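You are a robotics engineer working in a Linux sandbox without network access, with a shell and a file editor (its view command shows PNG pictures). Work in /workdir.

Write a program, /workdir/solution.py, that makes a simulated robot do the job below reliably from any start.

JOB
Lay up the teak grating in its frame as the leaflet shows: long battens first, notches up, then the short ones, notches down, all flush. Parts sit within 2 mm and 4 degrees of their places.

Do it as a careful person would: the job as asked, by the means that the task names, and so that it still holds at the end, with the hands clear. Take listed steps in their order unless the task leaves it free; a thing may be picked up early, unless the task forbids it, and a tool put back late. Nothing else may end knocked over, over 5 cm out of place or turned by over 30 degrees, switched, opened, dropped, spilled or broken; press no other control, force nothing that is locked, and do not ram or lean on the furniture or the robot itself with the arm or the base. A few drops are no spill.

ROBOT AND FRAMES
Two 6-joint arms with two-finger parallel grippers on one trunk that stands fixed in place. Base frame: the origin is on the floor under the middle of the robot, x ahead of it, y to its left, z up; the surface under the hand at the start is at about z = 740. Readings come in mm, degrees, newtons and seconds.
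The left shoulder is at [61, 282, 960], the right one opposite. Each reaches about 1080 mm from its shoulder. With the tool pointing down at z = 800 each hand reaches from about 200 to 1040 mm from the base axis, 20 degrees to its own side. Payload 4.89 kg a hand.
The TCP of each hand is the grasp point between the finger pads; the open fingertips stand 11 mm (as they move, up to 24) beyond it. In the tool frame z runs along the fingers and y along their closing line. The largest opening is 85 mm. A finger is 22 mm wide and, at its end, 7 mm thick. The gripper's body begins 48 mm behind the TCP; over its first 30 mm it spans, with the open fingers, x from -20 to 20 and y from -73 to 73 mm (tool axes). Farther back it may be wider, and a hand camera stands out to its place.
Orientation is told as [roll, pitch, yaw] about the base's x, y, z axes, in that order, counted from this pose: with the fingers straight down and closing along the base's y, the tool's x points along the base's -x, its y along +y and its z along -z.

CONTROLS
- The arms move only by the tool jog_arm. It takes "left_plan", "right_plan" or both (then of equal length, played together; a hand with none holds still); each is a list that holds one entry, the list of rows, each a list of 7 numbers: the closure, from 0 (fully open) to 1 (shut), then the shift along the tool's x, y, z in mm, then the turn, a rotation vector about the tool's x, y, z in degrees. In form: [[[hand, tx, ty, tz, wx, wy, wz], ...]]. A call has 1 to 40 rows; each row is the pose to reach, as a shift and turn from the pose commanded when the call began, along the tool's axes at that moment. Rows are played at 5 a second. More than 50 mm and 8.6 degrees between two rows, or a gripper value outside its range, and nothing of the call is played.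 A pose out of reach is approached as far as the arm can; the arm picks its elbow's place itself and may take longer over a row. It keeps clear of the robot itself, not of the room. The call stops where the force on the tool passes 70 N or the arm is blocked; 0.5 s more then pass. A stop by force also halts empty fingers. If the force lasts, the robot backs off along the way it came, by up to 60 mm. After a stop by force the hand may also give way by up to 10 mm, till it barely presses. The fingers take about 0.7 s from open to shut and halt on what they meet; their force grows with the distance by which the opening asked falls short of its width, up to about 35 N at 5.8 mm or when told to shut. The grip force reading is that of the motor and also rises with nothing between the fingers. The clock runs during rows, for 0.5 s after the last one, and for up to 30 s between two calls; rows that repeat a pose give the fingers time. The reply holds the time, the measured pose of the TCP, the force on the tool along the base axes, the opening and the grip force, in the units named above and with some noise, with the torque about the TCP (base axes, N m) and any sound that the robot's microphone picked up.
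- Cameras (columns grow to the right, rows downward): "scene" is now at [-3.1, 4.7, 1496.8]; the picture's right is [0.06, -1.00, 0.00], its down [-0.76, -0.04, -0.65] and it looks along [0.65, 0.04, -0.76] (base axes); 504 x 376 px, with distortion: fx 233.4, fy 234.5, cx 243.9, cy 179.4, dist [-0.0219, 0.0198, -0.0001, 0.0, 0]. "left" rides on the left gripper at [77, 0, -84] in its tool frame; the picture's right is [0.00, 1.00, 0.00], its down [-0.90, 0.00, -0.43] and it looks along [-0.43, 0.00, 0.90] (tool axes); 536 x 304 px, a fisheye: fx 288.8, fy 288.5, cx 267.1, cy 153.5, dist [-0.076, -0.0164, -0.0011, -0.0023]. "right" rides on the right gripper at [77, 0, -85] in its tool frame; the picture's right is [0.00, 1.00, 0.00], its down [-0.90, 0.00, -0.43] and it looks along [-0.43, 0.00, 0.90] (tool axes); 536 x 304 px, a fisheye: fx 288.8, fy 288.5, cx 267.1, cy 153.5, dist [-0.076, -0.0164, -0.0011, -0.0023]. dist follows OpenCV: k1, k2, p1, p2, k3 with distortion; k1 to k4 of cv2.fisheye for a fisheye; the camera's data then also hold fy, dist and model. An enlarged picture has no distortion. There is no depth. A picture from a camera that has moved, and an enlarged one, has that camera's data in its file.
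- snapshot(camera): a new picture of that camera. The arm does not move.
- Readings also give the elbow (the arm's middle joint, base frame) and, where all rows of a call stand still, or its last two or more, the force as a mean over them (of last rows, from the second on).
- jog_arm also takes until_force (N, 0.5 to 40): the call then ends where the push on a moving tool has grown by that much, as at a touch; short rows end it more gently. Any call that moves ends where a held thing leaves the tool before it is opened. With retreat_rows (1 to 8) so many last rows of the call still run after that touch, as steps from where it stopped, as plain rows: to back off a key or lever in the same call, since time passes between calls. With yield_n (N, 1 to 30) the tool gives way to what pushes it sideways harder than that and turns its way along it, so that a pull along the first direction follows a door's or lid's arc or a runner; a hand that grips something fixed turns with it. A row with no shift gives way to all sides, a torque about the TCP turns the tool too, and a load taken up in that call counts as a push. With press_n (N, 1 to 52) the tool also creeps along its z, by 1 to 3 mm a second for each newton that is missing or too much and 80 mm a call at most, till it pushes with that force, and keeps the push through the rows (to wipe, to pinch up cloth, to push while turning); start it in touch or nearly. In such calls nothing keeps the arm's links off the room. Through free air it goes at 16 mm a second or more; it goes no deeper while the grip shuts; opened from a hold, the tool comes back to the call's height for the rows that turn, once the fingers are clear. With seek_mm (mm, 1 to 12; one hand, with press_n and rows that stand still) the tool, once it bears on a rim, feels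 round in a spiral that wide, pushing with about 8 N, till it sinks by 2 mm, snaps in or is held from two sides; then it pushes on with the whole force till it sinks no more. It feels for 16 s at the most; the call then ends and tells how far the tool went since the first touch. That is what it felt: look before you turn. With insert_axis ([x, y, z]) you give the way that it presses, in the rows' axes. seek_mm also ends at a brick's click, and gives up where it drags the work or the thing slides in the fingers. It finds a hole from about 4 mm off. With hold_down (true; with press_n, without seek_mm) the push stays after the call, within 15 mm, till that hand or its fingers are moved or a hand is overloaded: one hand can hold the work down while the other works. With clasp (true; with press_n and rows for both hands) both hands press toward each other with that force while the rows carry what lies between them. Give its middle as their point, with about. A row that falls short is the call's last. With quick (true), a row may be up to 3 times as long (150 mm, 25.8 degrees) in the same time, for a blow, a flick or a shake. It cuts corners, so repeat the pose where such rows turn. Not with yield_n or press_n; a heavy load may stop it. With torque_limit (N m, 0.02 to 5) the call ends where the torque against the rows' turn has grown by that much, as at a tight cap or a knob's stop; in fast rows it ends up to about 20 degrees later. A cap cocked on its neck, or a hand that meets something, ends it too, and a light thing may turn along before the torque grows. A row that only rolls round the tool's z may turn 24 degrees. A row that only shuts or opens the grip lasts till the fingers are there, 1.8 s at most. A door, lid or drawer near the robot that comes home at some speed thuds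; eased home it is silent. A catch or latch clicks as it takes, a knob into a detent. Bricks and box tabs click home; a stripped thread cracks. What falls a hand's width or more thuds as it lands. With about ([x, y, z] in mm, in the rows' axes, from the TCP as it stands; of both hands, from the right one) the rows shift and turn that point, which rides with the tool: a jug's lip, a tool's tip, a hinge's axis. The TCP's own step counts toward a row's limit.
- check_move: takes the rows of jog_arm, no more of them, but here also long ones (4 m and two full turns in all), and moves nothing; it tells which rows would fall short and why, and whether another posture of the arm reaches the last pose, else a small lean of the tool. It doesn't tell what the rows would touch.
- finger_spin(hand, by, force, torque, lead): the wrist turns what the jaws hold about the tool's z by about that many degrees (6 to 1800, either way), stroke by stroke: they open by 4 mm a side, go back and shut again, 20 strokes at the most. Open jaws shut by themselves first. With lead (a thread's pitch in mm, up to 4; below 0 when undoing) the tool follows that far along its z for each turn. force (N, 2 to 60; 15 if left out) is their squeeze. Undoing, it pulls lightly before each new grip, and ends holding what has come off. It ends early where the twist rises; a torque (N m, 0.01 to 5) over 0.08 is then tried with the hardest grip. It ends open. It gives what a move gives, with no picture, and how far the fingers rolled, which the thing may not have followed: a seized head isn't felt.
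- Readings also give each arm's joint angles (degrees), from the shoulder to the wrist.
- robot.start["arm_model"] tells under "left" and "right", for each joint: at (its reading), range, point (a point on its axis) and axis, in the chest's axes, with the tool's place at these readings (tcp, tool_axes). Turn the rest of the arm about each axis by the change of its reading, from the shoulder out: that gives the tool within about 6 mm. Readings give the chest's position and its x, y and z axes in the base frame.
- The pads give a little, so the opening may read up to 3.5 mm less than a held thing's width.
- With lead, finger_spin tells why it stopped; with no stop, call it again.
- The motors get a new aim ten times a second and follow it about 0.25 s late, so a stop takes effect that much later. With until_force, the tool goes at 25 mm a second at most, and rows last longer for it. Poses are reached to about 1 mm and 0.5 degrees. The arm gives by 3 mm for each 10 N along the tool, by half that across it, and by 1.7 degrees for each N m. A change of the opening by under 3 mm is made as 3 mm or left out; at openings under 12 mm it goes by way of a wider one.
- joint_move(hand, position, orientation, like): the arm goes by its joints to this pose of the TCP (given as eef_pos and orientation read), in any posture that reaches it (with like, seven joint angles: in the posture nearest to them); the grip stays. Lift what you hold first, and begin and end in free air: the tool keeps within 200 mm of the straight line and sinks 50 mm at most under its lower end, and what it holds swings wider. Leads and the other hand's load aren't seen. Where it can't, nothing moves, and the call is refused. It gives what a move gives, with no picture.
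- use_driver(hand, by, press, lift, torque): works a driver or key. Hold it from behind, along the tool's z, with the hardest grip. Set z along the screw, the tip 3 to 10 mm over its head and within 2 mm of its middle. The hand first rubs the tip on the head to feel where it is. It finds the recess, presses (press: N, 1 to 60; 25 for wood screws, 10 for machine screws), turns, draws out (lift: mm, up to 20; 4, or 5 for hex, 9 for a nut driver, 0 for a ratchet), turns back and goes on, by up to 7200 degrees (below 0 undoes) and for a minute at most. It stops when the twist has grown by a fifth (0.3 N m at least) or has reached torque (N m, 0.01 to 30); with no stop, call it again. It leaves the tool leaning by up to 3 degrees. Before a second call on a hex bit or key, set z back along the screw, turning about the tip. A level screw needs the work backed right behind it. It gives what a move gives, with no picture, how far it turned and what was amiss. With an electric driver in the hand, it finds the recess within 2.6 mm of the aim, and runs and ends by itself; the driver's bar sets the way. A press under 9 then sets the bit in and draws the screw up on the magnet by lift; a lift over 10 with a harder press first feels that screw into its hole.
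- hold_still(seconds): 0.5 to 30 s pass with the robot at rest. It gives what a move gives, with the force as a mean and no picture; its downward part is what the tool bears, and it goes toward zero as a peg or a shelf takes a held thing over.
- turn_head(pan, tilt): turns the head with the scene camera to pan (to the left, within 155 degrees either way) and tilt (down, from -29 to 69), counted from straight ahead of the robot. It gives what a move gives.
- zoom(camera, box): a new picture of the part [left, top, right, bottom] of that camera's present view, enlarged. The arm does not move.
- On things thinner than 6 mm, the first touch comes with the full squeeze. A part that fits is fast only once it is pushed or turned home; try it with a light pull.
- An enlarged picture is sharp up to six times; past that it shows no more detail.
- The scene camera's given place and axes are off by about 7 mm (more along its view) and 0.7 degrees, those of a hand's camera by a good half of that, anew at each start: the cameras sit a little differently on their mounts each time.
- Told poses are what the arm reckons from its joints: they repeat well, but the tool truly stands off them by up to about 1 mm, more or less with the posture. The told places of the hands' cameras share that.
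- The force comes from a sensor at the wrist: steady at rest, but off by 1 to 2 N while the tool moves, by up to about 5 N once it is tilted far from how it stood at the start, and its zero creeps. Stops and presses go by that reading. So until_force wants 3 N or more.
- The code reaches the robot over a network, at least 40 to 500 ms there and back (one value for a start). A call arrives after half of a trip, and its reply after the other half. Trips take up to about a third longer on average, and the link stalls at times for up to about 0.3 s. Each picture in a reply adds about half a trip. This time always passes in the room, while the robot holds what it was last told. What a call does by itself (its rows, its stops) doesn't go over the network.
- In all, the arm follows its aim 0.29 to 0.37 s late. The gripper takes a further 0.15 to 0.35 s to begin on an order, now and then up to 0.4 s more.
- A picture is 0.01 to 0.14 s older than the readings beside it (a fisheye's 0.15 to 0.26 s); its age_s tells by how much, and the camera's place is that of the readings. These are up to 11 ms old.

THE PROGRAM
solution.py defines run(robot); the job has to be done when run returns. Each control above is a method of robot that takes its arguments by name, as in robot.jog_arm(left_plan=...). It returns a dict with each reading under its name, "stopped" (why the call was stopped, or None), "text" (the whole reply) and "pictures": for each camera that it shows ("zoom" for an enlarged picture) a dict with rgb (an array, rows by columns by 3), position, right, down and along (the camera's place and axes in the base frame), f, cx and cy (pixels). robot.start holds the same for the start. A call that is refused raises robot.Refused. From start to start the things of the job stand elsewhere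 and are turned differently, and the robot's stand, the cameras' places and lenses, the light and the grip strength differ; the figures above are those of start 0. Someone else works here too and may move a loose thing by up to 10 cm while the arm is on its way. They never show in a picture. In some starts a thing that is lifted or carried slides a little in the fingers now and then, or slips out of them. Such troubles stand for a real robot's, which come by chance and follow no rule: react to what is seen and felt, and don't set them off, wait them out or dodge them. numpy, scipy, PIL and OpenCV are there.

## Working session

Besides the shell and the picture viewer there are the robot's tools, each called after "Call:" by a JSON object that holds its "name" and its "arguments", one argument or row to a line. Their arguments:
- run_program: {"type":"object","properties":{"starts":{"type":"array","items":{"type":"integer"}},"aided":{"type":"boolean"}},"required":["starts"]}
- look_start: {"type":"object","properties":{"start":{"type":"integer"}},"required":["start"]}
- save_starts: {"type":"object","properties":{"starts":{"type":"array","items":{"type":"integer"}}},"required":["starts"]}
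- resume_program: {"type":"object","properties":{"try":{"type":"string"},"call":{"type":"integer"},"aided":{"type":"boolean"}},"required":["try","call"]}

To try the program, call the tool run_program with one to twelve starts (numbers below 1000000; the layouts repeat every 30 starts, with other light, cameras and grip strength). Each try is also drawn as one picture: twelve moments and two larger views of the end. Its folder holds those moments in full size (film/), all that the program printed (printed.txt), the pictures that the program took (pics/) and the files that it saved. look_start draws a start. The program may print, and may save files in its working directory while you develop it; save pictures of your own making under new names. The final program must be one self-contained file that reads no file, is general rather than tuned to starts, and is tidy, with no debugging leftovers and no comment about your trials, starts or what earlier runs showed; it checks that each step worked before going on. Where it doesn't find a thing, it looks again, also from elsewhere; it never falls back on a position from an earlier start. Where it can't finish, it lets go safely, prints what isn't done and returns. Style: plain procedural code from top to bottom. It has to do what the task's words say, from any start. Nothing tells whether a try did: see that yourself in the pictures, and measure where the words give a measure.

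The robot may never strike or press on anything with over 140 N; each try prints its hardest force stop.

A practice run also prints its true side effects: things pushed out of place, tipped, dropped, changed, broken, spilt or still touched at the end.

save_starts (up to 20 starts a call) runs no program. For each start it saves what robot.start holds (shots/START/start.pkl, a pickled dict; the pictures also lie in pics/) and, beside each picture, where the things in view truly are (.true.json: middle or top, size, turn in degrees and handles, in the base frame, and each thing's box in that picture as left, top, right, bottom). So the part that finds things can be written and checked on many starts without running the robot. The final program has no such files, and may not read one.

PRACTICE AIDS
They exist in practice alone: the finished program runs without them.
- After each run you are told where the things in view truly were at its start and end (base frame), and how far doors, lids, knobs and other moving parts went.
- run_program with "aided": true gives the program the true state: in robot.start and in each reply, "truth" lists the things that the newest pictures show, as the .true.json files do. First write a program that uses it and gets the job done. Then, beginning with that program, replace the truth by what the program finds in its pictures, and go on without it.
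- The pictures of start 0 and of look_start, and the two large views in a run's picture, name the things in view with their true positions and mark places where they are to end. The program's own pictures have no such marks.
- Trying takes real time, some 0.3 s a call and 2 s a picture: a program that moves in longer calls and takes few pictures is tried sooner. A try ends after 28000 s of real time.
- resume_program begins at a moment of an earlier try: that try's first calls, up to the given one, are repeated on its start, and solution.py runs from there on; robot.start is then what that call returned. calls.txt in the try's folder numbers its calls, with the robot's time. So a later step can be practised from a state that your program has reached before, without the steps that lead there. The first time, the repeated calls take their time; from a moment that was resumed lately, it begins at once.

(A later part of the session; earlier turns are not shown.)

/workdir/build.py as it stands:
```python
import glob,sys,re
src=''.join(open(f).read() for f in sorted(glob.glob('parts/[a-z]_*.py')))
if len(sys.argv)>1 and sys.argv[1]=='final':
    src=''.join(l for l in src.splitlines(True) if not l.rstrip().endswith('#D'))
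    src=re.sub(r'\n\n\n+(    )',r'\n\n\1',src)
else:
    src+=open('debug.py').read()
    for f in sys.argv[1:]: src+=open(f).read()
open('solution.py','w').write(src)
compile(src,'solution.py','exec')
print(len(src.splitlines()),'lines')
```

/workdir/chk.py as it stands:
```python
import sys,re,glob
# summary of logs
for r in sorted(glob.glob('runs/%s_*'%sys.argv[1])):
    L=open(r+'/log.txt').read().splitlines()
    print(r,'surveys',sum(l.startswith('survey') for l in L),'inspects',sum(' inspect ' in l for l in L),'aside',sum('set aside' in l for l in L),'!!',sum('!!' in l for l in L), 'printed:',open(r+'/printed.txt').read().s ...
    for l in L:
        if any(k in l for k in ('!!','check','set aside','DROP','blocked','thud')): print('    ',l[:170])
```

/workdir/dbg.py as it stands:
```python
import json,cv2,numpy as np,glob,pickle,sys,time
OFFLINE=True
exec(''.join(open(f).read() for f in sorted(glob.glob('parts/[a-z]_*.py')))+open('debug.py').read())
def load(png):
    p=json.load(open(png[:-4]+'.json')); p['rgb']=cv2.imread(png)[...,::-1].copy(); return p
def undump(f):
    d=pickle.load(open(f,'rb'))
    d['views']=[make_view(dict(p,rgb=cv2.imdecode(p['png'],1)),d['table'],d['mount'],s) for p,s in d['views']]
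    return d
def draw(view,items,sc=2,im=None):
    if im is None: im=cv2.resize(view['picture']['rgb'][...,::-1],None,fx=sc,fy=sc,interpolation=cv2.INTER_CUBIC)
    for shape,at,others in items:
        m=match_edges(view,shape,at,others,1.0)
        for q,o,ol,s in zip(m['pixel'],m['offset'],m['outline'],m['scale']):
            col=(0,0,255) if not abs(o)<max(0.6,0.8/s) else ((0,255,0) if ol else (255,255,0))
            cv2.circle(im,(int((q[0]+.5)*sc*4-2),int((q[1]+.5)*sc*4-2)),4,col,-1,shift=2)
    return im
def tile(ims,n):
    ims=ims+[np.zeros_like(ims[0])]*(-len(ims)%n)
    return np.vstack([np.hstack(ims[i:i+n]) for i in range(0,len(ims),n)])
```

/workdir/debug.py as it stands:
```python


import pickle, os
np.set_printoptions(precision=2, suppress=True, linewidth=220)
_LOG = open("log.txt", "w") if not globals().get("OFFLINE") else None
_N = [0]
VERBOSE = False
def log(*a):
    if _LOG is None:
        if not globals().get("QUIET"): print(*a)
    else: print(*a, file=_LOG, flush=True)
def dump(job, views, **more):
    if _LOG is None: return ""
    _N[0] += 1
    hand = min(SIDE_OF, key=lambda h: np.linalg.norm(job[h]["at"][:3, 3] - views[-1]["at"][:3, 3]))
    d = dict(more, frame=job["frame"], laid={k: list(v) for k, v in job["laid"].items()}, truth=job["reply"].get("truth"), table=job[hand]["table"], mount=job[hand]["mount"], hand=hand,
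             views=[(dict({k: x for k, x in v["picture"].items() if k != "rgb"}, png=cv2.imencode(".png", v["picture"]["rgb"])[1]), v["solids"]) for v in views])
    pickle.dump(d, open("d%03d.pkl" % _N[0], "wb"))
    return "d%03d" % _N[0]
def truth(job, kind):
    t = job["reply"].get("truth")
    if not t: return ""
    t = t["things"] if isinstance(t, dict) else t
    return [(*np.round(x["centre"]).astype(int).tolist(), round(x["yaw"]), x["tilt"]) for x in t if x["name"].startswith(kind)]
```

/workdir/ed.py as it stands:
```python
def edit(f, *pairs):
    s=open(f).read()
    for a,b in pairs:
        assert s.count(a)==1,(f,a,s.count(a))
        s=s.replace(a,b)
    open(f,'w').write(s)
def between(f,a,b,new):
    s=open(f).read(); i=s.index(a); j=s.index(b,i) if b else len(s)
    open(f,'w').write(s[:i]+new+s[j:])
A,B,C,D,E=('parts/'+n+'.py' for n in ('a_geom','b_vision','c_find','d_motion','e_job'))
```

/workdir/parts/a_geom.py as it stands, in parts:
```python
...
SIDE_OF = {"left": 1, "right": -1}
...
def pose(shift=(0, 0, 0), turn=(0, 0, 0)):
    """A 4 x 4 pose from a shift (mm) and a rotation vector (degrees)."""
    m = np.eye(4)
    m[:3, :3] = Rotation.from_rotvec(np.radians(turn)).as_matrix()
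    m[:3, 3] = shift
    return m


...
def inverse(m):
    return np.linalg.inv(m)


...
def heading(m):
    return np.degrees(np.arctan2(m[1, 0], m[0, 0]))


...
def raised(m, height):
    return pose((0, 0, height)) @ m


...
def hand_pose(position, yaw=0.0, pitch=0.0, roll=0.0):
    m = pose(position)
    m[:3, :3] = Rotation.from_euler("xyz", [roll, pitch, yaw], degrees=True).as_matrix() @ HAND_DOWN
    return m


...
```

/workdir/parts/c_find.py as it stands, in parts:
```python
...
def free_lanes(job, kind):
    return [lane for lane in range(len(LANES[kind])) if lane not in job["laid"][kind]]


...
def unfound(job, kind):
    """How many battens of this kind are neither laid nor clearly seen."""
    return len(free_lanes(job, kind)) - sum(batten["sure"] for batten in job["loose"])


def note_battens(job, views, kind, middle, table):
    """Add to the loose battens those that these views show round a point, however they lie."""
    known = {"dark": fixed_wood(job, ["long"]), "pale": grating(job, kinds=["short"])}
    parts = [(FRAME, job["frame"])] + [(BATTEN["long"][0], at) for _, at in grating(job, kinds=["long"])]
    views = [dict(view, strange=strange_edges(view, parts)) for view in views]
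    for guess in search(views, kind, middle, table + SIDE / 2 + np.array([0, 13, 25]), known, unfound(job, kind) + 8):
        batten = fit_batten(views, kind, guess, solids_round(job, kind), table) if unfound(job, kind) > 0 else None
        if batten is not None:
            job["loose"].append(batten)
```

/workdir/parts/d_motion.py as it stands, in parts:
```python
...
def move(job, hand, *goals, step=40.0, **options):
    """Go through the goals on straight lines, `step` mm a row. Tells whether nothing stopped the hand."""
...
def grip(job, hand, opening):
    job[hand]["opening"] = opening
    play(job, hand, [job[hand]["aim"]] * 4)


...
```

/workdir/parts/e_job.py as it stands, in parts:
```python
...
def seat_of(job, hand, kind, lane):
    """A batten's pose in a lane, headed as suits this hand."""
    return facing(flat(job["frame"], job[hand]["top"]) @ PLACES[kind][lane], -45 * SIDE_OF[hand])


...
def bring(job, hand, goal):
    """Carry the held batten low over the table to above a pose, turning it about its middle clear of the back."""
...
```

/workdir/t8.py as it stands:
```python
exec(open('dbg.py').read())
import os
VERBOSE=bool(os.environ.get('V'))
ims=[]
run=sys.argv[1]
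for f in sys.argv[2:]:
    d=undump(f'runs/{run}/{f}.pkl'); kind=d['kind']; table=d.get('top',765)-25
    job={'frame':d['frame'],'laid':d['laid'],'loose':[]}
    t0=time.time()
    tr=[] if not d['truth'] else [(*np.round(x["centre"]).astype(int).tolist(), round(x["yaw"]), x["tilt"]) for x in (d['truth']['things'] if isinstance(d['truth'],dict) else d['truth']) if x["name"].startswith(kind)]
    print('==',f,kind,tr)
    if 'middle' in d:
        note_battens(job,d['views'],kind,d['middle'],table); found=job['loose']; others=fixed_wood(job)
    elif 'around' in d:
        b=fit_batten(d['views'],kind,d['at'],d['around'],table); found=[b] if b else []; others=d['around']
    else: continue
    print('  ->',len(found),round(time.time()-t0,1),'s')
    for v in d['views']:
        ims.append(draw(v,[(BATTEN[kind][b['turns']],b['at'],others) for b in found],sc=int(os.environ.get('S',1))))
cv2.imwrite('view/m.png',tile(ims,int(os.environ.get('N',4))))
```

```bash
cd /workdir && cat > t17.py <<'EOF'
exec(open('dbg.py').read())
QUIET=True
import re,os
for r in sys.argv[1:]:
    L=open(r+'/log.txt').read().splitlines()
    for i,l in enumerate(L):
        if l.startswith('survey'):
            f=l.split()[-1]; old=[x for x in L[i:] if x.strip().startswith('found')][0].strip()[:12]
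            try: d=undump(f'{r}/{f}.pkl')
            except Exception as e: print(r,f,'ERR',e); continue
            kind=d['kind']; job={'frame':d['frame'],'laid':d['laid'],'loose':[]}
            t0=time.time(); note_battens(job,d['views'],kind,d['middle'],d.get('top',765)-25)
            print(r,f,kind,l.split()[2],'| old',old,'| new sure',sum(b['sure'] for b in job['loose']),'unsure',[b['at'][:3,3].round() for b in job['loose'] if not b['sure']],'of',len(free_lanes(job,kind)),round(time.time()-t0,1),flush=True)
EOF
(python t17.py runs/010_* runs/012_* runs/019_start91 > /tmp/a.txt 2>&1 &  python t17.py runs/011_* runs/018_* runs/019_start95 > /tmp/b.txt 2>&1; wait); cat /tmp/a.txt /tmp/b.txt
```

```text
runs/010_start61 d001 long 350 | old found 4 of 4 | new sure 4 unsure [] of 4 2.5
runs/010_start61 d005 long 61 | old found 3 of 3 | new sure 3 unsure [] of 3 5.5
runs/010_start61 d007 long 61 | old found 3 of 3 | new sure 3 unsure [] of 3 4.8
runs/010_start61 d009 long -59 | old found 0 of 3 | new sure 2 unsure [] of 3 33.4
runs/010_start61 d010 long 350 | old found 2 of 3 | new sure 3 unsure [] of 3 3.9
runs/010_start61 d024 long -21 | old found 1 of 3 | new sure 3 unsure [] of 3 21.0
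runs/010_start61 d065 long -20 | old found 1 of 3 | new sure 2 unsure [] of 3 27.4
runs/010_start61 d077 long -19 | old found 1 of 3 | new sure 3 unsure [] of 3 25.8
runs/012_start65 d001 long left | old found 4 of 4 | new sure 4 unsure [] of 4 2.6
runs/012_start65 d011 short right | old found 5 of 5 | new sure 5 unsure [] of 5 3.9
runs/012_start67 d001 long left | old found 4 of 4 | new sure 4 unsure [] of 4 3.0
runs/012_start67 d007 long left | old found 4 of 4 | new sure 4 unsure [] of 4 2.8
runs/012_start67 d017 short right | old found 5 of 5 | new sure 5 unsure [] of 5 9.0
runs/012_start67 d021 short right | old found 4 of 4 | new sure 4 unsure [] of 4 8.5
runs/012_start67 d027 short right | old found 2 of 2 | new sure 2 unsure [] of 2 4.5
runs/012_start76 d001 long left | old found 4 of 4 | new sure 4 unsure [] of 4 2.7
runs/012_start76 d007 long left | old found 2 of 2 | new sure 2 unsure [] of 2 2.0
runs/012_start76 d013 short right | old found 5 of 5 | new sure 5 unsure [] of 5 7.7
runs/012_start83 d001 long left | old found 4 of 4 | new sure 4 unsure [] of 4 2.8
runs/012_start83 d005 long left | old found 3 of 3 | new sure 3 unsure [] of 3 2.4
runs/012_start83 d014 short right | old found 5 of 5 | new sure 5 unsure [] of 5 3.3
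runs/012_start83 d022 short right | old found 2 of 2 | new sure 2 unsure [] of 2 2.1
runs/019_start91 d001 long left | old found 4 of 4 | new sure 4 unsure [] of 4 3.0
runs/019_start91 d011 short right | old found 5 of 5 | new sure 5 unsure [] of 5 3.2
runs/019_start91 d013 short right | old found 5 of 5 | new sure 5 unsure [] of 5 7.2
runs/019_start91 d017 short right | old found 4 of 4 | new sure 4 unsure [] of 4 8.0
runs/019_start91 d022 short right | old found 3 of 3 | new sure 3 unsure [] of 3 2.6
runs/011_start62 d001 long left | old found 4 of 4 | new sure 4 unsure [] of 4 2.8
runs/011_start62 d003 long left | old found 4 of 4 | new sure 4 unsure [] of 4 2.7
runs/011_start62 d007 long left | old found 3 of 3 | new sure 3 unsure [] of 3 2.5
runs/011_start62 d011 long left | old found 2 of 2 | new sure 2 unsure [] of 2 2.3
runs/011_start62 d013 long left | old found 2 of 2 | new sure 2 unsure [] of 2 2.2
runs/011_start62 d017 long left | old found 1 of 1 | new sure 1 unsure [] of 1 2.0
runs/011_start62 d021 short right | old found 5 of 5 | new sure 5 unsure [] of 5 3.1
runs/011_start62 d023 short right | old found 5 of 5 | new sure 5 unsure [] of 5 3.4
runs/011_start62 d029 short right | old found 3 of 3 | new sure 3 unsure [] of 3 2.7
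runs/011_start62 d031 short right | old found 3 of 3 | new sure 3 unsure [] of 3 2.6
runs/011_start62 d037 short right | old found 1 of 1 | new sure 1 unsure [] of 1 1.7
runs/011_start62 d042 short right | old found 1 of 1 | new sure 1 unsure [] of 1 5.5
runs/011_start62 d045 short right | old found 2 of 2 | new sure 0 unsure [array([624., -22., 756.]), array([626., -62., 756.])] of 2 39.5
runs/011_start62 d048 short right | old found 1 of 1 | new sure 0 unsure [array([628., -62., 755.])] of 1 30.0
runs/018_start63 d001 long left | old found 4 of 4 | new sure 4 unsure [] of 4 2.5
runs/018_start63 d003 long left | old found 4 of 4 | new sure 4 unsure [] of 4 2.4
runs/018_start63 d005 long left | old found 4 of 4 | new sure 4 unsure [] of 4 2.7
runs/018_start63 d015 short right | old found 5 of 5 | new sure 5 unsure [] of 5 2.9
runs/018_start63 d019 short right | old found 4 of 4 | new sure 4 unsure [] of 4 2.7
runs/018_start68 d001 long left | old found 4 of 4 | new sure 4 unsure [] of 4 2.5
runs/018_start68 d013 short right | old found 5 of 5 | new sure 5 unsure [] of 5 6.3
runs/018_start78 d001 long left | old found 4 of 4 | new sure 4 unsure [] of 4 2.7
runs/018_start78 d011 short right | old found 5 of 5 | new sure 5 unsure [] of 5 3.1
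runs/018_start82 d001 long left | old found 4 of 4 | new sure 4 unsure [] of 4 3.1
runs/018_start82 d005 long left | old found 3 of 3 | new sure 3 unsure [] of 3 2.5
runs/018_start82 d013 short right | old found 5 of 5 | new sure 5 unsure [] of 5 6.4
runs/018_start82 d023 short right | old found 1 of 1 | new sure 1 unsure [] of 1 1.8
runs/018_start87 d001 long left | old found 4 of 4 | new sure 3 unsure [array([513., 448., 747.])] of 4 30.2
runs/018_start87 d011 short right | old found 5 of 5 | new sure 5 unsure [] of 5 3.3
runs/018_start89 d001 long left | old found 4 of 4 | new sure 4 unsure [] of 4 3.0
runs/018_start89 d011 short right | old found 5 of 5 | new sure 5 unsure [] of 5 6.1
runs/019_start95 d001 long left | old found 4 of 4 | new sure 4 unsure [] of 4 2.8
runs/019_start95 d003 long left | old found 4 of 4 | new sure 4 unsure [] of 4 2.6
runs/019_start95 d008 long left | old found 3 of 3 | new sure 3 unsure [] of 3 2.5
runs/019_start95 d012 long left | old found 2 of 2 | new sure 2 unsure [] of 2 2.3
runs/019_start95 d014 long left | old found 2 of 2 | new sure 2 unsure [] of 2 1.9
runs/019_start95 d018 long left | old found 1 of 1 | new sure 1 unsure [] of 1 1.9
runs/019_start95 d022 short right | old found 5 of 5 | new sure 5 unsure [] of 5 3.2
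runs/019_start95 d024 short right | old found 5 of 5 | new sure 5 unsure [] of 5 6.4
runs/019_start95 d029 short right | old found 4 of 4 | new sure 4 unsure [] of 4 3.0
runs/019_start95 d032 short right | old found 4 of 4 | new sure 4 unsure [] of 4 2.6
runs/019_start95 d036 short right | old found 3 of 3 | new sure 3 unsure [] of 3 2.2
runs/019_start95 d038 short right | old found 3 of 3 | new sure 3 unsure [] of 3 5.5
runs/019_start95 d042 short right | old found 2 of 2 | new sure 2 unsure [] of 2 1.8
runs/019_start95 d048 short right | old found 1 of 1 | new sure 1 unsure [] of 1 1.6
```

```bash
cd /workdir && python t8.py 018_start87 d001 2>&1 | cut -c1-200 | head -40; grep -A12 "survey long left d001" runs/018_start87/log.txt | cut -c1-160
```

```text
== d001 long []
      peak 0.91 [512.19 445.71 747.4 ] 92
      peak 0.79 [771.61 474.22 747.4 ] 94
      peak 0.77 [623.85 453.75 747.4 ] 84
      peak 0.73 [694.76 461.09 747.4 ] 92
      peak 0.42 [458.24  15.48 760.4 ] 90
      peak 0.25 [724.64 -58.36 747.4 ] 4
      peak 0.18 [458.24 186.48 760.4 ] 90
      peak 0.15 [761.78 175.26 760.4 ] 92
      peak 0.15 [647.24 270.48 760.4 ] 0
      peak 0.13 [650.24  24.48 747.4 ] 0
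      peak 0.11 [649.2  34.8 760.4] 174
      peak 0.1 [530.87 293.61 747.4 ] 104
      fit [512.59 448.03 746.64] [66.63  0.35 91.29] turns 3 edges 0.52 cross 0.76 True
      fit [772.94 475.58 746.77] [-4.66  0.26 94.91] turns 0 edges 0.69 cross 0.88 True
      fit [625.97 456.9  747.09] [-3.07  0.04 84.42] turns 0 edges 0.65 cross 0.85 True
      fit [694.55 463.64 746.96] [-5.79  0.35 91.52] turns 0 edges 0.68 cross 0.83 True
      fit [459.4  -16.44 753.81] [78.57 -1.96 90.28] turns 1 edges 0.54 cross 0.04 False
      fit [458.92  60.34 757.18] [79.8  -1.96 90.34] turns 1 edges 0.54 cross 0.04 False
      fit [460.07  22.42 754.64] [70.7  -2.26 90.1 ] turns 1 edges 0.45 cross 0.22 False
      fit [743.79 -54.22 747.9 ] [-3.54 -0.36  5.16] turns 2 edges 0.79 cross 0.48 False
      fit [703.81 -57.59 748.  ] [-4.49 -0.08  4.85] turns 2 edges 0.72 cross 0.40 False
      fit [664.14 -61.13 747.64] [-3.43 -0.24  4.99] turns 2 edges 0.58 cross 0.24 False
      fit [459.54 194.01 760.99] [ 3.34  0.2  90.19] turns 2 edges 0.50 cross 0.08 False
      fit [459.4  234.38 760.24] [ 3.76 -0.09 90.22] turns 2 edges 0.48 cross 0.08 False
      fit [460.01 152.66 760.98] [ 5.89 -0.2  90.29] turns 2 edges 0.40 cross 0.08 False
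      fit [760.12 124.86 755.93] [ 5.63  0.27 89.44] turns 3 edges 0.45 cross 0.23 False
      fit [760.27 163.74 754.12] [ 4.22  0.9  89.91] turns 3 edges 0.52 cross 0.55 False
      fit [760.48 205.45 754.13] [ 7.04  1.46 89.46] turns 3 edges 0.28 cross 0.28 False
      fit [631.84 269.55 754.71] [ 2.09 -0.01 -0.6 ] turns 0 edges 0.65 cross 0.59 False
      fit [671.74 269.63 755.21] [ 3.06 -0.06 -0.64] turns 0 edges 0.62 cross 0.47 False
      fit [591.66 270.53 755.2 ] [ 2.56 -0.21 -0.6 ] turns 0 edges 0.44 cross 0.29 False
      fit [653.15  15.61 744.32] [ 0.24  2.98 -2.5 ] turns 0 edges 0.50 cross 0.44 False
      fit [613.14  17.22 746.9 ] [-0.14  3.19 -2.39] turns 0 edges 0.13 cross 0.15 False
      fit [692.48  15.33 741.62] [-1.24  2.97 -3.07] turns 0 edges 0.13 cross 0.12 False
      fit [644.69  34.64 760.22] [ 42.02  -6.26 176.7 ] turns 3 edges 0.49 cross 0.38 False
      fit [683.34  32.15 755.65] [ 42.58  -5.5  176.96] turns 3 edges 0.46 cross 0.37 False
      fit [605.29  36.65 763.54] [ 40.24  -6.22 176.76] turns 3 edges 0.40 cross 0.25 False
      fit [531.94 282.   746.68] [-2.01  2.32 99.2 ] turns 1 edges 0.30 cross 0.30 False
      fit [525.92 321.82 745.05] [-2.4   2.12 98.97] turns 1 edges 0.25 cross 0.32 False
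survey long left d001
      peak 0.91 [512.19 445.71 747.4 ] 92
      peak 0.79 [771.61 474.22 747.4 ] 94
      peak 0.77 [623.85 453.75 747.4 ] 84
      peak 0.73 [694.76 461.09 747.4 ] 92
      peak 0.68 [458.24  45.48 747.4 ] 90
      peak 0.5 [455.24 630.48 747.4 ] 90
      peak 0.49 [458.24 219.48 760.4 ] 90
      peak 0.49 [455.24 399.48 747.4 ] 90
      fit [512.59 448.03 746.64] [66.63  0.35 91.29] turns 3 edges 0.52 cross 0.76
      fit [772.94 475.58 746.77] [-4.66  0.26 94.91] turns 0 edges 0.69 cross 0.88
      fit [625.97 456.9  747.09] [-3.07  0.04 84.42] turns 0 edges 0.65 cross 0.85
      fit [694.55 463.64 746.96] [-5.79  0.35 91.52] turns 0 edges 0.68 cross 0.83
```

```bash
cd /workdir && python t8.py 011_start62 d045 d048 2>&1 | cut -c1-200 | grep -v False | head -50; grep -A25 "d045" runs/011_start62/log.txt | cut -c1-260 | head -50
```

```text
== d045 short [(619, 58, 757, 4, 0), (622, 18, 757, 4, 0), (625, -22, 757, 4, 0), (628, -62, 757, 4, 0), (631, -101, 757, -176, 0)]
      peak 0.86 [625.17 -21.74 760.6 ] 4
      peak 0.69 [630.88 -60.44 760.6 ] 4
      peak 0.36 [603.88 -24.17 760.6 ] 14
      peak 0.35 [647.12 -20.45 760.6 ] 174
      peak 0.32 [604.59 -64.19 760.6 ] 14
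      peak 0.28 [ 786.85 -610.28  747.6 ] 0
      peak 0.27 [606.3  -64.42 760.6 ] 174
      peak 0.26 [629.37 -52.91 760.6 ] 158
      peak 0.25 [632.49 -37.61 760.6 ] 168
      peak 0.24 [641.46 -41.14 760.6 ] 22
      fit [623.63 -22.3  755.64] [-0.08 -0.05  4.13] turns 0 edges 0.48 cross 0.58 True
      fit [626.45 -62.38 755.92] [-0.68  0.2   4.55] turns 0 edges 0.54 cross 0.77 True
      fit [ 768.82 -607.01  749.91] [-33.58   0.13  -0.07] turns 0 edges 0.41 cross 0.11 True
      fit [ 809.35 -604.53  750.99] [-41.4    0.34  -0.29] turns 0 edges 0.33 cross 0.05 True
  -> 2 39.1 s
== d048 short [(619, 58, 757, 4, 0), (623, 18, 757, 4, 0), (626, -22, 757, 4, 0), (628, -61, 757, 4, 0), (631, -101, 757, -176, 0)]
      peak 0.69 [627.97 -60.61 760.6 ] 4
      peak 0.29 [606.85 -60.51 747.6 ] 14
      peak 0.28 [606.69 -61.39 760.6 ] 174
      peak 0.28 [ 783.93 -610.24  747.6 ] 0
      peak 0.18 [615.66 -73.85 760.6 ] 168
      peak 0.16 [616.89 -51.92 747.6 ] 24
      peak 0.14 [ 893.17 -510.16  772.6 ] 114
      peak 0.14 [615.24 -65.89 747.6 ] 160
      peak 0.14 [613.37 -83.38 760.6 ] 162
      fit [628.13 -62.07 754.97] [-0.58 -0.19  4.16] turns 0 edges 0.54 cross 0.61 True
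      fit [ 746.26 -607.52  751.97] [-14.44  -0.15   0.14] turns 0 edges 0.39 cross 0.18 True
      fit [ 783.85 -610.44  748.74] [-24.14  -0.15   0.07] turns 0 edges 0.37 cross 0.18 True
      fit [ 826.96 -609.57  749.65] [-20.55  -0.1   -0.01] turns 0 edges 0.37 cross 0.17 True
      fit [ 909.71 -549.    763.75] [ 46.8   -5.69 116.6 ] turns 1 edges 0.33 cross 0.46 True
  -> 1 31.4 s
survey short right d045
      peak 0.86 [625.17 -21.74 760.6 ] 4
      peak 0.69 [630.88 -60.44 760.6 ] 4
      peak 0.38 [ 456.85 -511.28  747.6 ] 90
      peak 0.36 [603.88 -24.17 760.6 ] 14
      peak 0.35 [647.12 -20.45 760.6 ] 174
      peak 0.32 [ 453.85 -154.28  760.6 ] 90
      fit [623.63 -22.3  755.64] [-0.08 -0.05  4.13] turns 0 edges 0.48 cross 0.58
      fit [626.45 -62.38 755.92] [-0.68  0.2   4.55] turns 0 edges 0.54 cross 0.77
   found 2 of 2 [(619, 58, 757, 4, 0), (622, 18, 757, 4, 0), (625, -22, 757, 4, 0), (628, -62, 757, 4, 0), (631, -101, 757, -176, 0)]
short right 994 inspect [623.63 -22.3  755.64] 4.1 offset 40 d046
      fit [622.83 -21.98 757.74] [1.5  0.05 4.38] turns 0 edges 0.73 cross 0.50
  pressed [0.  0.1] 0.0
short right 1010 inspect [626.45 -62.38 755.92] 4.5 offset 40 d047
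      fit [634.03 -61.01 756.73] [ 1.51 -0.09  4.36] turns 0 edges 0.71 cross 0.09
      peak 0.81 [628.05 -25.06 753.6 ] 94
      peak 0.46 [628.24 -19.73 753.6 ] 82
      peak 0.44 [627.74 -21.45 753.6 ] 106
   frame_in [624.93 -22.24 763.85] -85.7 0.7
survey short right d048
      peak 0.69 [627.97 -60.61 760.6 ] 4
      peak 0.37 [ 456.93 -511.24  747.6 ] 90
      peak 0.32 [ 456.93 -163.24  747.6 ] 90
      peak 0.29 [606.85 -60.51 747.6 ] 14
      peak 0.28 [606.69 -61.39 760.6 ] 174
      fit [628.13 -62.07 754.97] [-0.58 -0.19  4.16] turns 0 edges 0.54 cross 0.61
```

```bash
cd /workdir && cat > /tmp/e.py <<'EOF'
exec(open('ed.py').read())
edit(C,
('''        if batten is not None:
            job["loose"].append(batten)
''','''        if batten is not None:
            job["loose"].append(batten)
    if unfound(job, kind) == 0:
        job["loose"] = [batten for batten in job["loose"] if batten["sure"]]
'''))
EOF
python /tmp/e.py && cat cfg.py && python build.py drop.py cfg.py
```

```text
SEED, SHARE, ROLLS, CAP = 1, 0.6, 0.5, 2500
1215 lines
```

Call:
{"name": "run_program", "arguments": {
  "starts": [106,97,113],
  "aided": true
}}

```text
start 106: the program ran to its end; ended at 1102 s after 577 calls; force stops 0; side effects: none; picture: runs/020_start106/film.png
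truly, at the start (base frame, mm): grating frame middle [543.0, 129.0, 754.0], turned 0.0 degrees; long batten middle [458.0, 465.0, 748.0], turned 82.0 degrees; long batten middle [513.0, 406.0, 748.0], turned -89.0 degrees; long batten middle [587.0, 409.0, 748.0], turned -92.0 degrees; long batten middle [657.0, 534.0, 748.0], turned -105.0 degrees; short batten middle [473.0, -83.0, 748.0], turned -6.0 degrees; short batten middle [584.0, -169.0, 748.0], turned -1.0 degrees; short batten middle [484.0, -220.0, 748.0], turned -172.0 degrees; short batten middle [533.0, -272.0, 748.0], turned 2.0 degrees; short batten middle [534.0, -390.0, 748.0], turned -132.0 degrees; leaflet middle [821.0, 400.0, 873.0], turned 90.0 degrees; leaflet middle [829.0, -226.0, 873.0], turned -98.0 degrees
truly, at the end (base frame, mm): grating frame middle [542.0, 129.0, 754.0], turned 0.0 degrees; long batten middle [542.0, 189.0, 757.0], turned 0.0 degrees; long batten middle [542.0, 69.0, 757.0], turned 0.0 degrees; long batten middle [542.0, 109.0, 757.0], turned 0.0 degrees; long batten middle [542.0, 149.0, 757.0], turned 180.0 degrees; short batten middle [623.0, 128.0, 757.0], turned 90.0 degrees; short batten middle [463.0, 129.0, 757.0], turned 90.0 degrees; short batten middle [503.0, 129.0, 757.0], turned -90.0 degrees; short batten middle [583.0, 129.0, 757.0], turned 90.0 degrees; short batten middle [543.0, 129.0, 757.0], turned -90.0 degrees

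start 97: the program ran to its end; ended at 928 s after 438 calls; force stops 0; side effects: none; picture: runs/020_start97/film.png
truly, at the start (base frame, mm): grating frame middle [705.0, -50.0, 754.0], turned -90.0 degrees; long batten middle [580.0, 293.0, 748.0], turned -71.0 degrees; long batten middle [686.0, 291.0, 748.0], turned -91.0 degrees; long batten middle [737.0, 336.0, 748.0], turned -94.0 degrees; long batten middle [812.0, 370.0, 748.0], turned -86.0 degrees; short batten middle [764.0, -273.0, 748.0], turned -2.0 degrees; short batten middle [719.0, -326.0, 748.0], turned -2.0 degrees; short batten middle [714.0, -366.0, 748.0], turned 3.0 degrees; short batten middle [683.0, -443.0, 748.0], turned -15.0 degrees; short batten middle [728.0, -512.0, 748.0], turned 178.0 degrees; leaflet middle [992.0, -391.0, 873.0], turned -92.0 degrees
truly, at the end (base frame, mm): grating frame middle [706.0, -50.0, 754.0], turned -90.0 degrees; long batten middle [646.0, -51.0, 757.0], turned -90.0 degrees; long batten middle [686.0, -50.0, 757.0], turned -90.0 degrees; long batten middle [726.0, -50.0, 757.0], turned 90.0 degrees; long batten middle [766.0, -50.0, 757.0], turned -90.0 degrees; short batten middle [706.0, 30.0, 757.0], turned 0.0 degrees; short batten middle [706.0, -10.0, 757.0], turned 0.0 degrees; short batten middle [706.0, -50.0, 757.0], turned 0.0 degrees; short batten middle [706.0, -90.0, 757.0], turned 0.0 degrees; short batten middle [707.0, -130.0, 757.0], turned -180.0 degrees

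start 113: the program ran to its end; ended at 883 s after 481 calls; force stops 0; side effects: none; picture: runs/020_start113/film.png
truly, at the start (base frame, mm): grating frame middle [547.0, 111.0, 754.0], turned -169.0 degrees; long batten middle [473.0, 504.0, 748.0], turned 79.0 degrees; long batten middle [545.0, 405.0, 748.0], turned -91.0 degrees; long batten middle [588.0, 403.0, 748.0], turned 89.0 degrees; long batten middle [657.0, 492.0, 748.0], turned 99.0 degrees; short batten middle [558.0, -119.0, 748.0], turned -175.0 degrees; short batten middle [574.0, -163.0, 748.0], turned -1.0 degrees; short batten middle [497.0, -214.0, 748.0], turned 2.0 degrees; short batten middle [552.0, -278.0, 748.0], turned -173.0 degrees; short batten middle [548.0, -365.0, 748.0], turned -23.0 degrees; leaflet middle [821.0, 400.0, 873.0], turned 90.0 degrees; leaflet middle [832.0, -243.0, 873.0], turned -91.0 degrees
truly, at the end (base frame, mm): grating frame middle [547.0, 111.0, 754.0], turned -168.0 degrees; long batten middle [535.0, 170.0, 757.0], turned -168.0 degrees; long batten middle [559.0, 53.0, 757.0], turned -168.0 degrees; long batten middle [551.0, 92.0, 757.0], turned -168.0 degrees; long batten middle [543.0, 131.0, 757.0], turned -168.0 degrees; short batten middle [547.0, 112.0, 757.0], turned 102.0 degrees; short batten middle [468.0, 96.0, 757.0], turned 102.0 degrees; short batten middle [508.0, 103.0, 757.0], turned 102.0 degrees; short batten middle [586.0, 120.0, 757.0], turned -78.0 degrees; short batten middle [625.0, 128.0, 757.0], turned 102.0 degrees; leaflet middle [832.0, -243.0, 873.0], turned -91.0 degrees
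```

```bash
cd /workdir && python chk.py 020
```

```text
runs/020_start106 surveys 16 inspects 25 aside 12 !! 6 printed: 
     DROP long left [536.14 147.87] -20 f 0.76 roll 0
       set aside left 0 None
        !! left 170 [590.3 469.1 811.7] [-0.08  0.46  0.4   0.1   0.    0.04] 0.0 stopped in row 4 (left hand): the held thing left the tool; the commanded pose is now the 
       set aside left 0 None
        !! left 230 [520.9 345.7 812.7] [-57.11 217.75  -0.6   -0.07  -0.24 -86.1 ] 0.0 stopped in row 4 (left hand): the held thing left the tool; the commanded pose is now t
       set aside left 1 None
       set aside right 0 [564.19 127.84 774.62]
        !! left 367 [673.9 591.  812.2] [-0.13  0.6  -0.1   0.   -0.2   0.16] 0.0 stopped in row 4 (left hand): the held thing left the tool; the commanded pose is now the 
       set aside left 0 None
        !! left 397 [523.5 569.1 811.9] [ 0.03  0.31  0.2  -0.   -0.1  -0.08] 0.0 stopped in row 4 (left hand): the held thing left the tool; the commanded pose is now the 
       set aside left 0 None
     DROP long left [539.73 236.83] 7 f 0.85 roll -60
       set aside left 0 None
     check long [1.03 1.03 0.99 1.11] d025
     DROP short right [500.83  36.87] 65 f 0.69 roll 0
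       set aside right 0 None
     DROP short right [496.65  11.17] 67 f 0.66 roll 60
       set aside right 0 None
       set aside left 0 [514.35 405.99 749.3 ]
        !! right 869 [ 493.6 -273.2  816.7] [ 0.27  0.22  0.5   0.1   0.1  -0.19] 0.0 stopped in row 4 (right hand): the held thing left the tool; the commanded pose is now th
       set aside right 0 None
        !! right 951 [ 465.4 -191.4  816.9] [133.5   27.87   0.3   -0.35   0.1   35.75] 0.0 stopped in row 6 (right hand): the held thing left the tool; the commanded pose is 
       set aside right 0 None
     check short [1.35 1.37 1.37 1.31 1.27] d052
runs/020_start113 surveys 7 inspects 18 aside 9 !! 0 printed: 
     DROP long left [551.57 222.38] -6 f 0.51 roll 60
       set aside left 0 None
       set aside right 0 [566.58 113.27 771.8 ]
     DROP long left [564.63 205.62] -46 f 0.63 roll 0
       set aside left 0 None
     check long [1.   1.   0.99 1.06] d015
     DROP short right [526.97 -45.25] 30 f 0.35 roll 0
       set aside right 0 None
       set aside left 3 [567.05 112.66 772.87]
       set aside left 0 [544.93 404.72 748.07]
     DROP short left [545.94 198.2 ] -102 f 0.70 roll 60
       set aside left 0 None
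       set aside right 0 [ 557.8  -120.13  749.2 ]
     DROP short right [604.46  -5.02] 94 f 0.73 roll 0
       set aside right 0 None
     check short [1.32 1.34 1.29 1.3  1.35] d036
runs/020_start97 surveys 8 inspects 16 aside 7 !! 1 printed: 
     DROP long left [627.69  34.55] -100 f 0.75 roll 0
       set aside left 0 None
        !! left 186 [708.3 145.7 827. ] [ -0.77  -4.3   -2.24 -17.5   -0.03  -0.  ] 16.0 stopped in row 9 (left hand): the arm was blocked; the commanded pose is now the measu
     DROP long left [684.79  88.91] -97 f 0.59 roll -60
       set aside left 0 None
     DROP long left [731.56 174.11] -91 f 0.42 roll 0
       set aside left 0 None
       set aside right 0 [704.17 -71.54 773.1 ]
     DROP long left [765.41 -45.61] -89 f 0.99 roll 0
       set aside left 0 None
     check long [0.99 0.96 0.95 0.92] d019
     DROP short right [ 709.58 -219.88] -5 f 0.46 roll 0
       set aside right 0 None
     DROP short right [ 712.29 -246.79] 30 f 0.70 roll 60
       set aside right 0 None
     check short [1.18 1.26 1.29 1.24 1.27] d035
```

```bash
cd /workdir && cat > drop2.py <<'EOF'


_seat = seat
_R = {}
def seat(job, hand, kind, lane):
    n = _R[kind, lane] = _R.get((kind, lane), 0) + 1
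    if n > 1 or lane not in (1, 3):
        return _seat(job, hand, kind, lane)
    arm = job[hand]
    at = seat_of(job, hand, kind, lane)
    if lane == 3 and kind == "long":
        at = at @ pose((25, 0, 0))
    if not bring(job, hand, at):
        return False
    roll = -42 * SIDE_OF[hand]
    m = arm["aim"] @ arm["hold"]
    move(job, hand, m @ pose(turn=(roll, 0, 0)) @ inverse(arm["hold"]))
    move(job, hand, raised(m, -30) @ pose(turn=(roll, 0, 0)) @ inverse(arm["hold"]), step=4, until_force=4)
    log("DROP", kind, hand, (arm["at"] @ arm["hold"])[:3, 3], "roll", roll)
    grip(job, hand, 26)
    move(job, hand, arm["aim"] @ pose((0, 0, -60)))
    move(job, hand, hand_pose(arm["aim"][:3, 3] + (0, 0, 30), heading(at)))
    grip(job, hand, 0.0)
    return False


_handle_one = handle_one
def handle_one(job, kind):
    if job["reply"]["time"] > 2000:
        raise job["robot"].Refused("time cap")
    return _handle_one(job, kind)
EOF
python build.py drop2.py
```

```text
1212 lines
```

Call:
{"name": "run_program", "arguments": {
  "starts": [100,104],
  "aided": true
}}

```text
start 100: the program ran to its end; ended at 1058 s after 575 calls; force stops 0; side effects: winch leaflet was pushed out of place; winch spacer was pushed out of place; picture: runs/021_start100/film.png
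truly, at the start (base frame, mm): grating frame middle [550.0, -36.0, 754.0], turned -94.0 degrees; long batten middle [473.0, 277.0, 748.0], turned -91.0 degrees; long batten middle [541.0, 284.0, 748.0], turned -92.0 degrees; long batten middle [591.0, 264.0, 748.0], turned -92.0 degrees; long batten middle [651.0, 321.0, 748.0], turned 86.0 degrees; short batten middle [595.0, -255.0, 748.0], turned -3.0 degrees; short batten middle [502.0, -322.0, 748.0], turned 175.0 degrees; short batten middle [588.0, -380.0, 748.0], turned 3.0 degrees; short batten middle [567.0, -417.0, 748.0], turned 0.0 degrees; short batten middle [595.0, -510.0, 748.0], turned 9.0 degrees; leaflet middle [821.0, 250.0, 873.0], turned 90.0 degrees; leaflet middle [813.0, -365.0, 873.0], turned -90.0 degrees
truly, at the end (base frame, mm): grating frame middle [556.0, -36.0, 754.0], turned -95.0 degrees; long batten middle [496.0, -31.0, 757.0], turned -95.0 degrees; long batten middle [536.0, -35.0, 757.0], turned -95.0 degrees; long batten middle [576.0, -38.0, 757.0], turned -95.0 degrees; long batten middle [616.0, -41.0, 757.0], turned -95.0 degrees; short batten middle [563.0, 43.0, 757.0], turned -5.0 degrees; short batten middle [549.0, -116.0, 757.0], turned 175.0 degrees; short batten middle [559.0, 4.0, 757.0], turned -5.0 degrees; short batten middle [553.0, -76.0, 757.0], turned -5.0 degrees; short batten middle [556.0, -36.0, 757.0], turned -5.0 degrees; leaflet middle [813.0, -365.0, 873.0], turned -90.0 degrees

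start 104: the program ran to its end; ended at 1113 s after 567 calls; force stops 0; side effects: none; picture: runs/021_start104/film.png
truly, at the start (base frame, mm): grating frame middle [508.0, 75.0, 754.0], turned 88.0 degrees; long batten middle [458.0, 377.0, 748.0], turned 75.0 degrees; long batten middle [539.0, 401.0, 748.0], turned -98.0 degrees; long batten middle [601.0, 365.0, 748.0], turned -85.0 degrees; long batten middle [683.0, 357.0, 748.0], turned -95.0 degrees; short batten middle [487.0, -154.0, 748.0], turned 10.0 degrees; short batten middle [507.0, -218.0, 748.0], turned 0.0 degrees; short batten middle [516.0, -292.0, 748.0], turned 2.0 degrees; short batten middle [654.0, -380.0, 748.0], turned 91.0 degrees; short batten middle [529.0, -457.0, 748.0], turned -149.0 degrees; leaflet middle [821.0, 350.0, 873.0], turned 90.0 degrees; leaflet middle [824.0, -327.0, 873.0], turned -93.0 degrees; winch handle middle [975.0, 361.0, 797.0], turned 90.0 degrees
truly, at the end (base frame, mm): grating frame middle [509.0, 75.0, 754.0], turned 89.0 degrees; long batten middle [489.0, 76.0, 757.0], turned -91.0 degrees; long batten middle [569.0, 74.0, 757.0], turned 89.0 degrees; long batten middle [449.0, 76.0, 757.0], turned -91.0 degrees; long batten middle [530.0, 75.0, 757.0], turned -91.0 degrees; short batten middle [511.0, 155.0, 757.0], turned -1.0 degrees; short batten middle [510.0, 115.0, 757.0], turned -1.0 degrees; short batten middle [510.0, 75.0, 757.0], turned -1.0 degrees; short batten middle [509.0, 35.0, 757.0], turned -1.0 degrees; short batten middle [508.0, -5.0, 757.0], turned 179.0 degrees
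```

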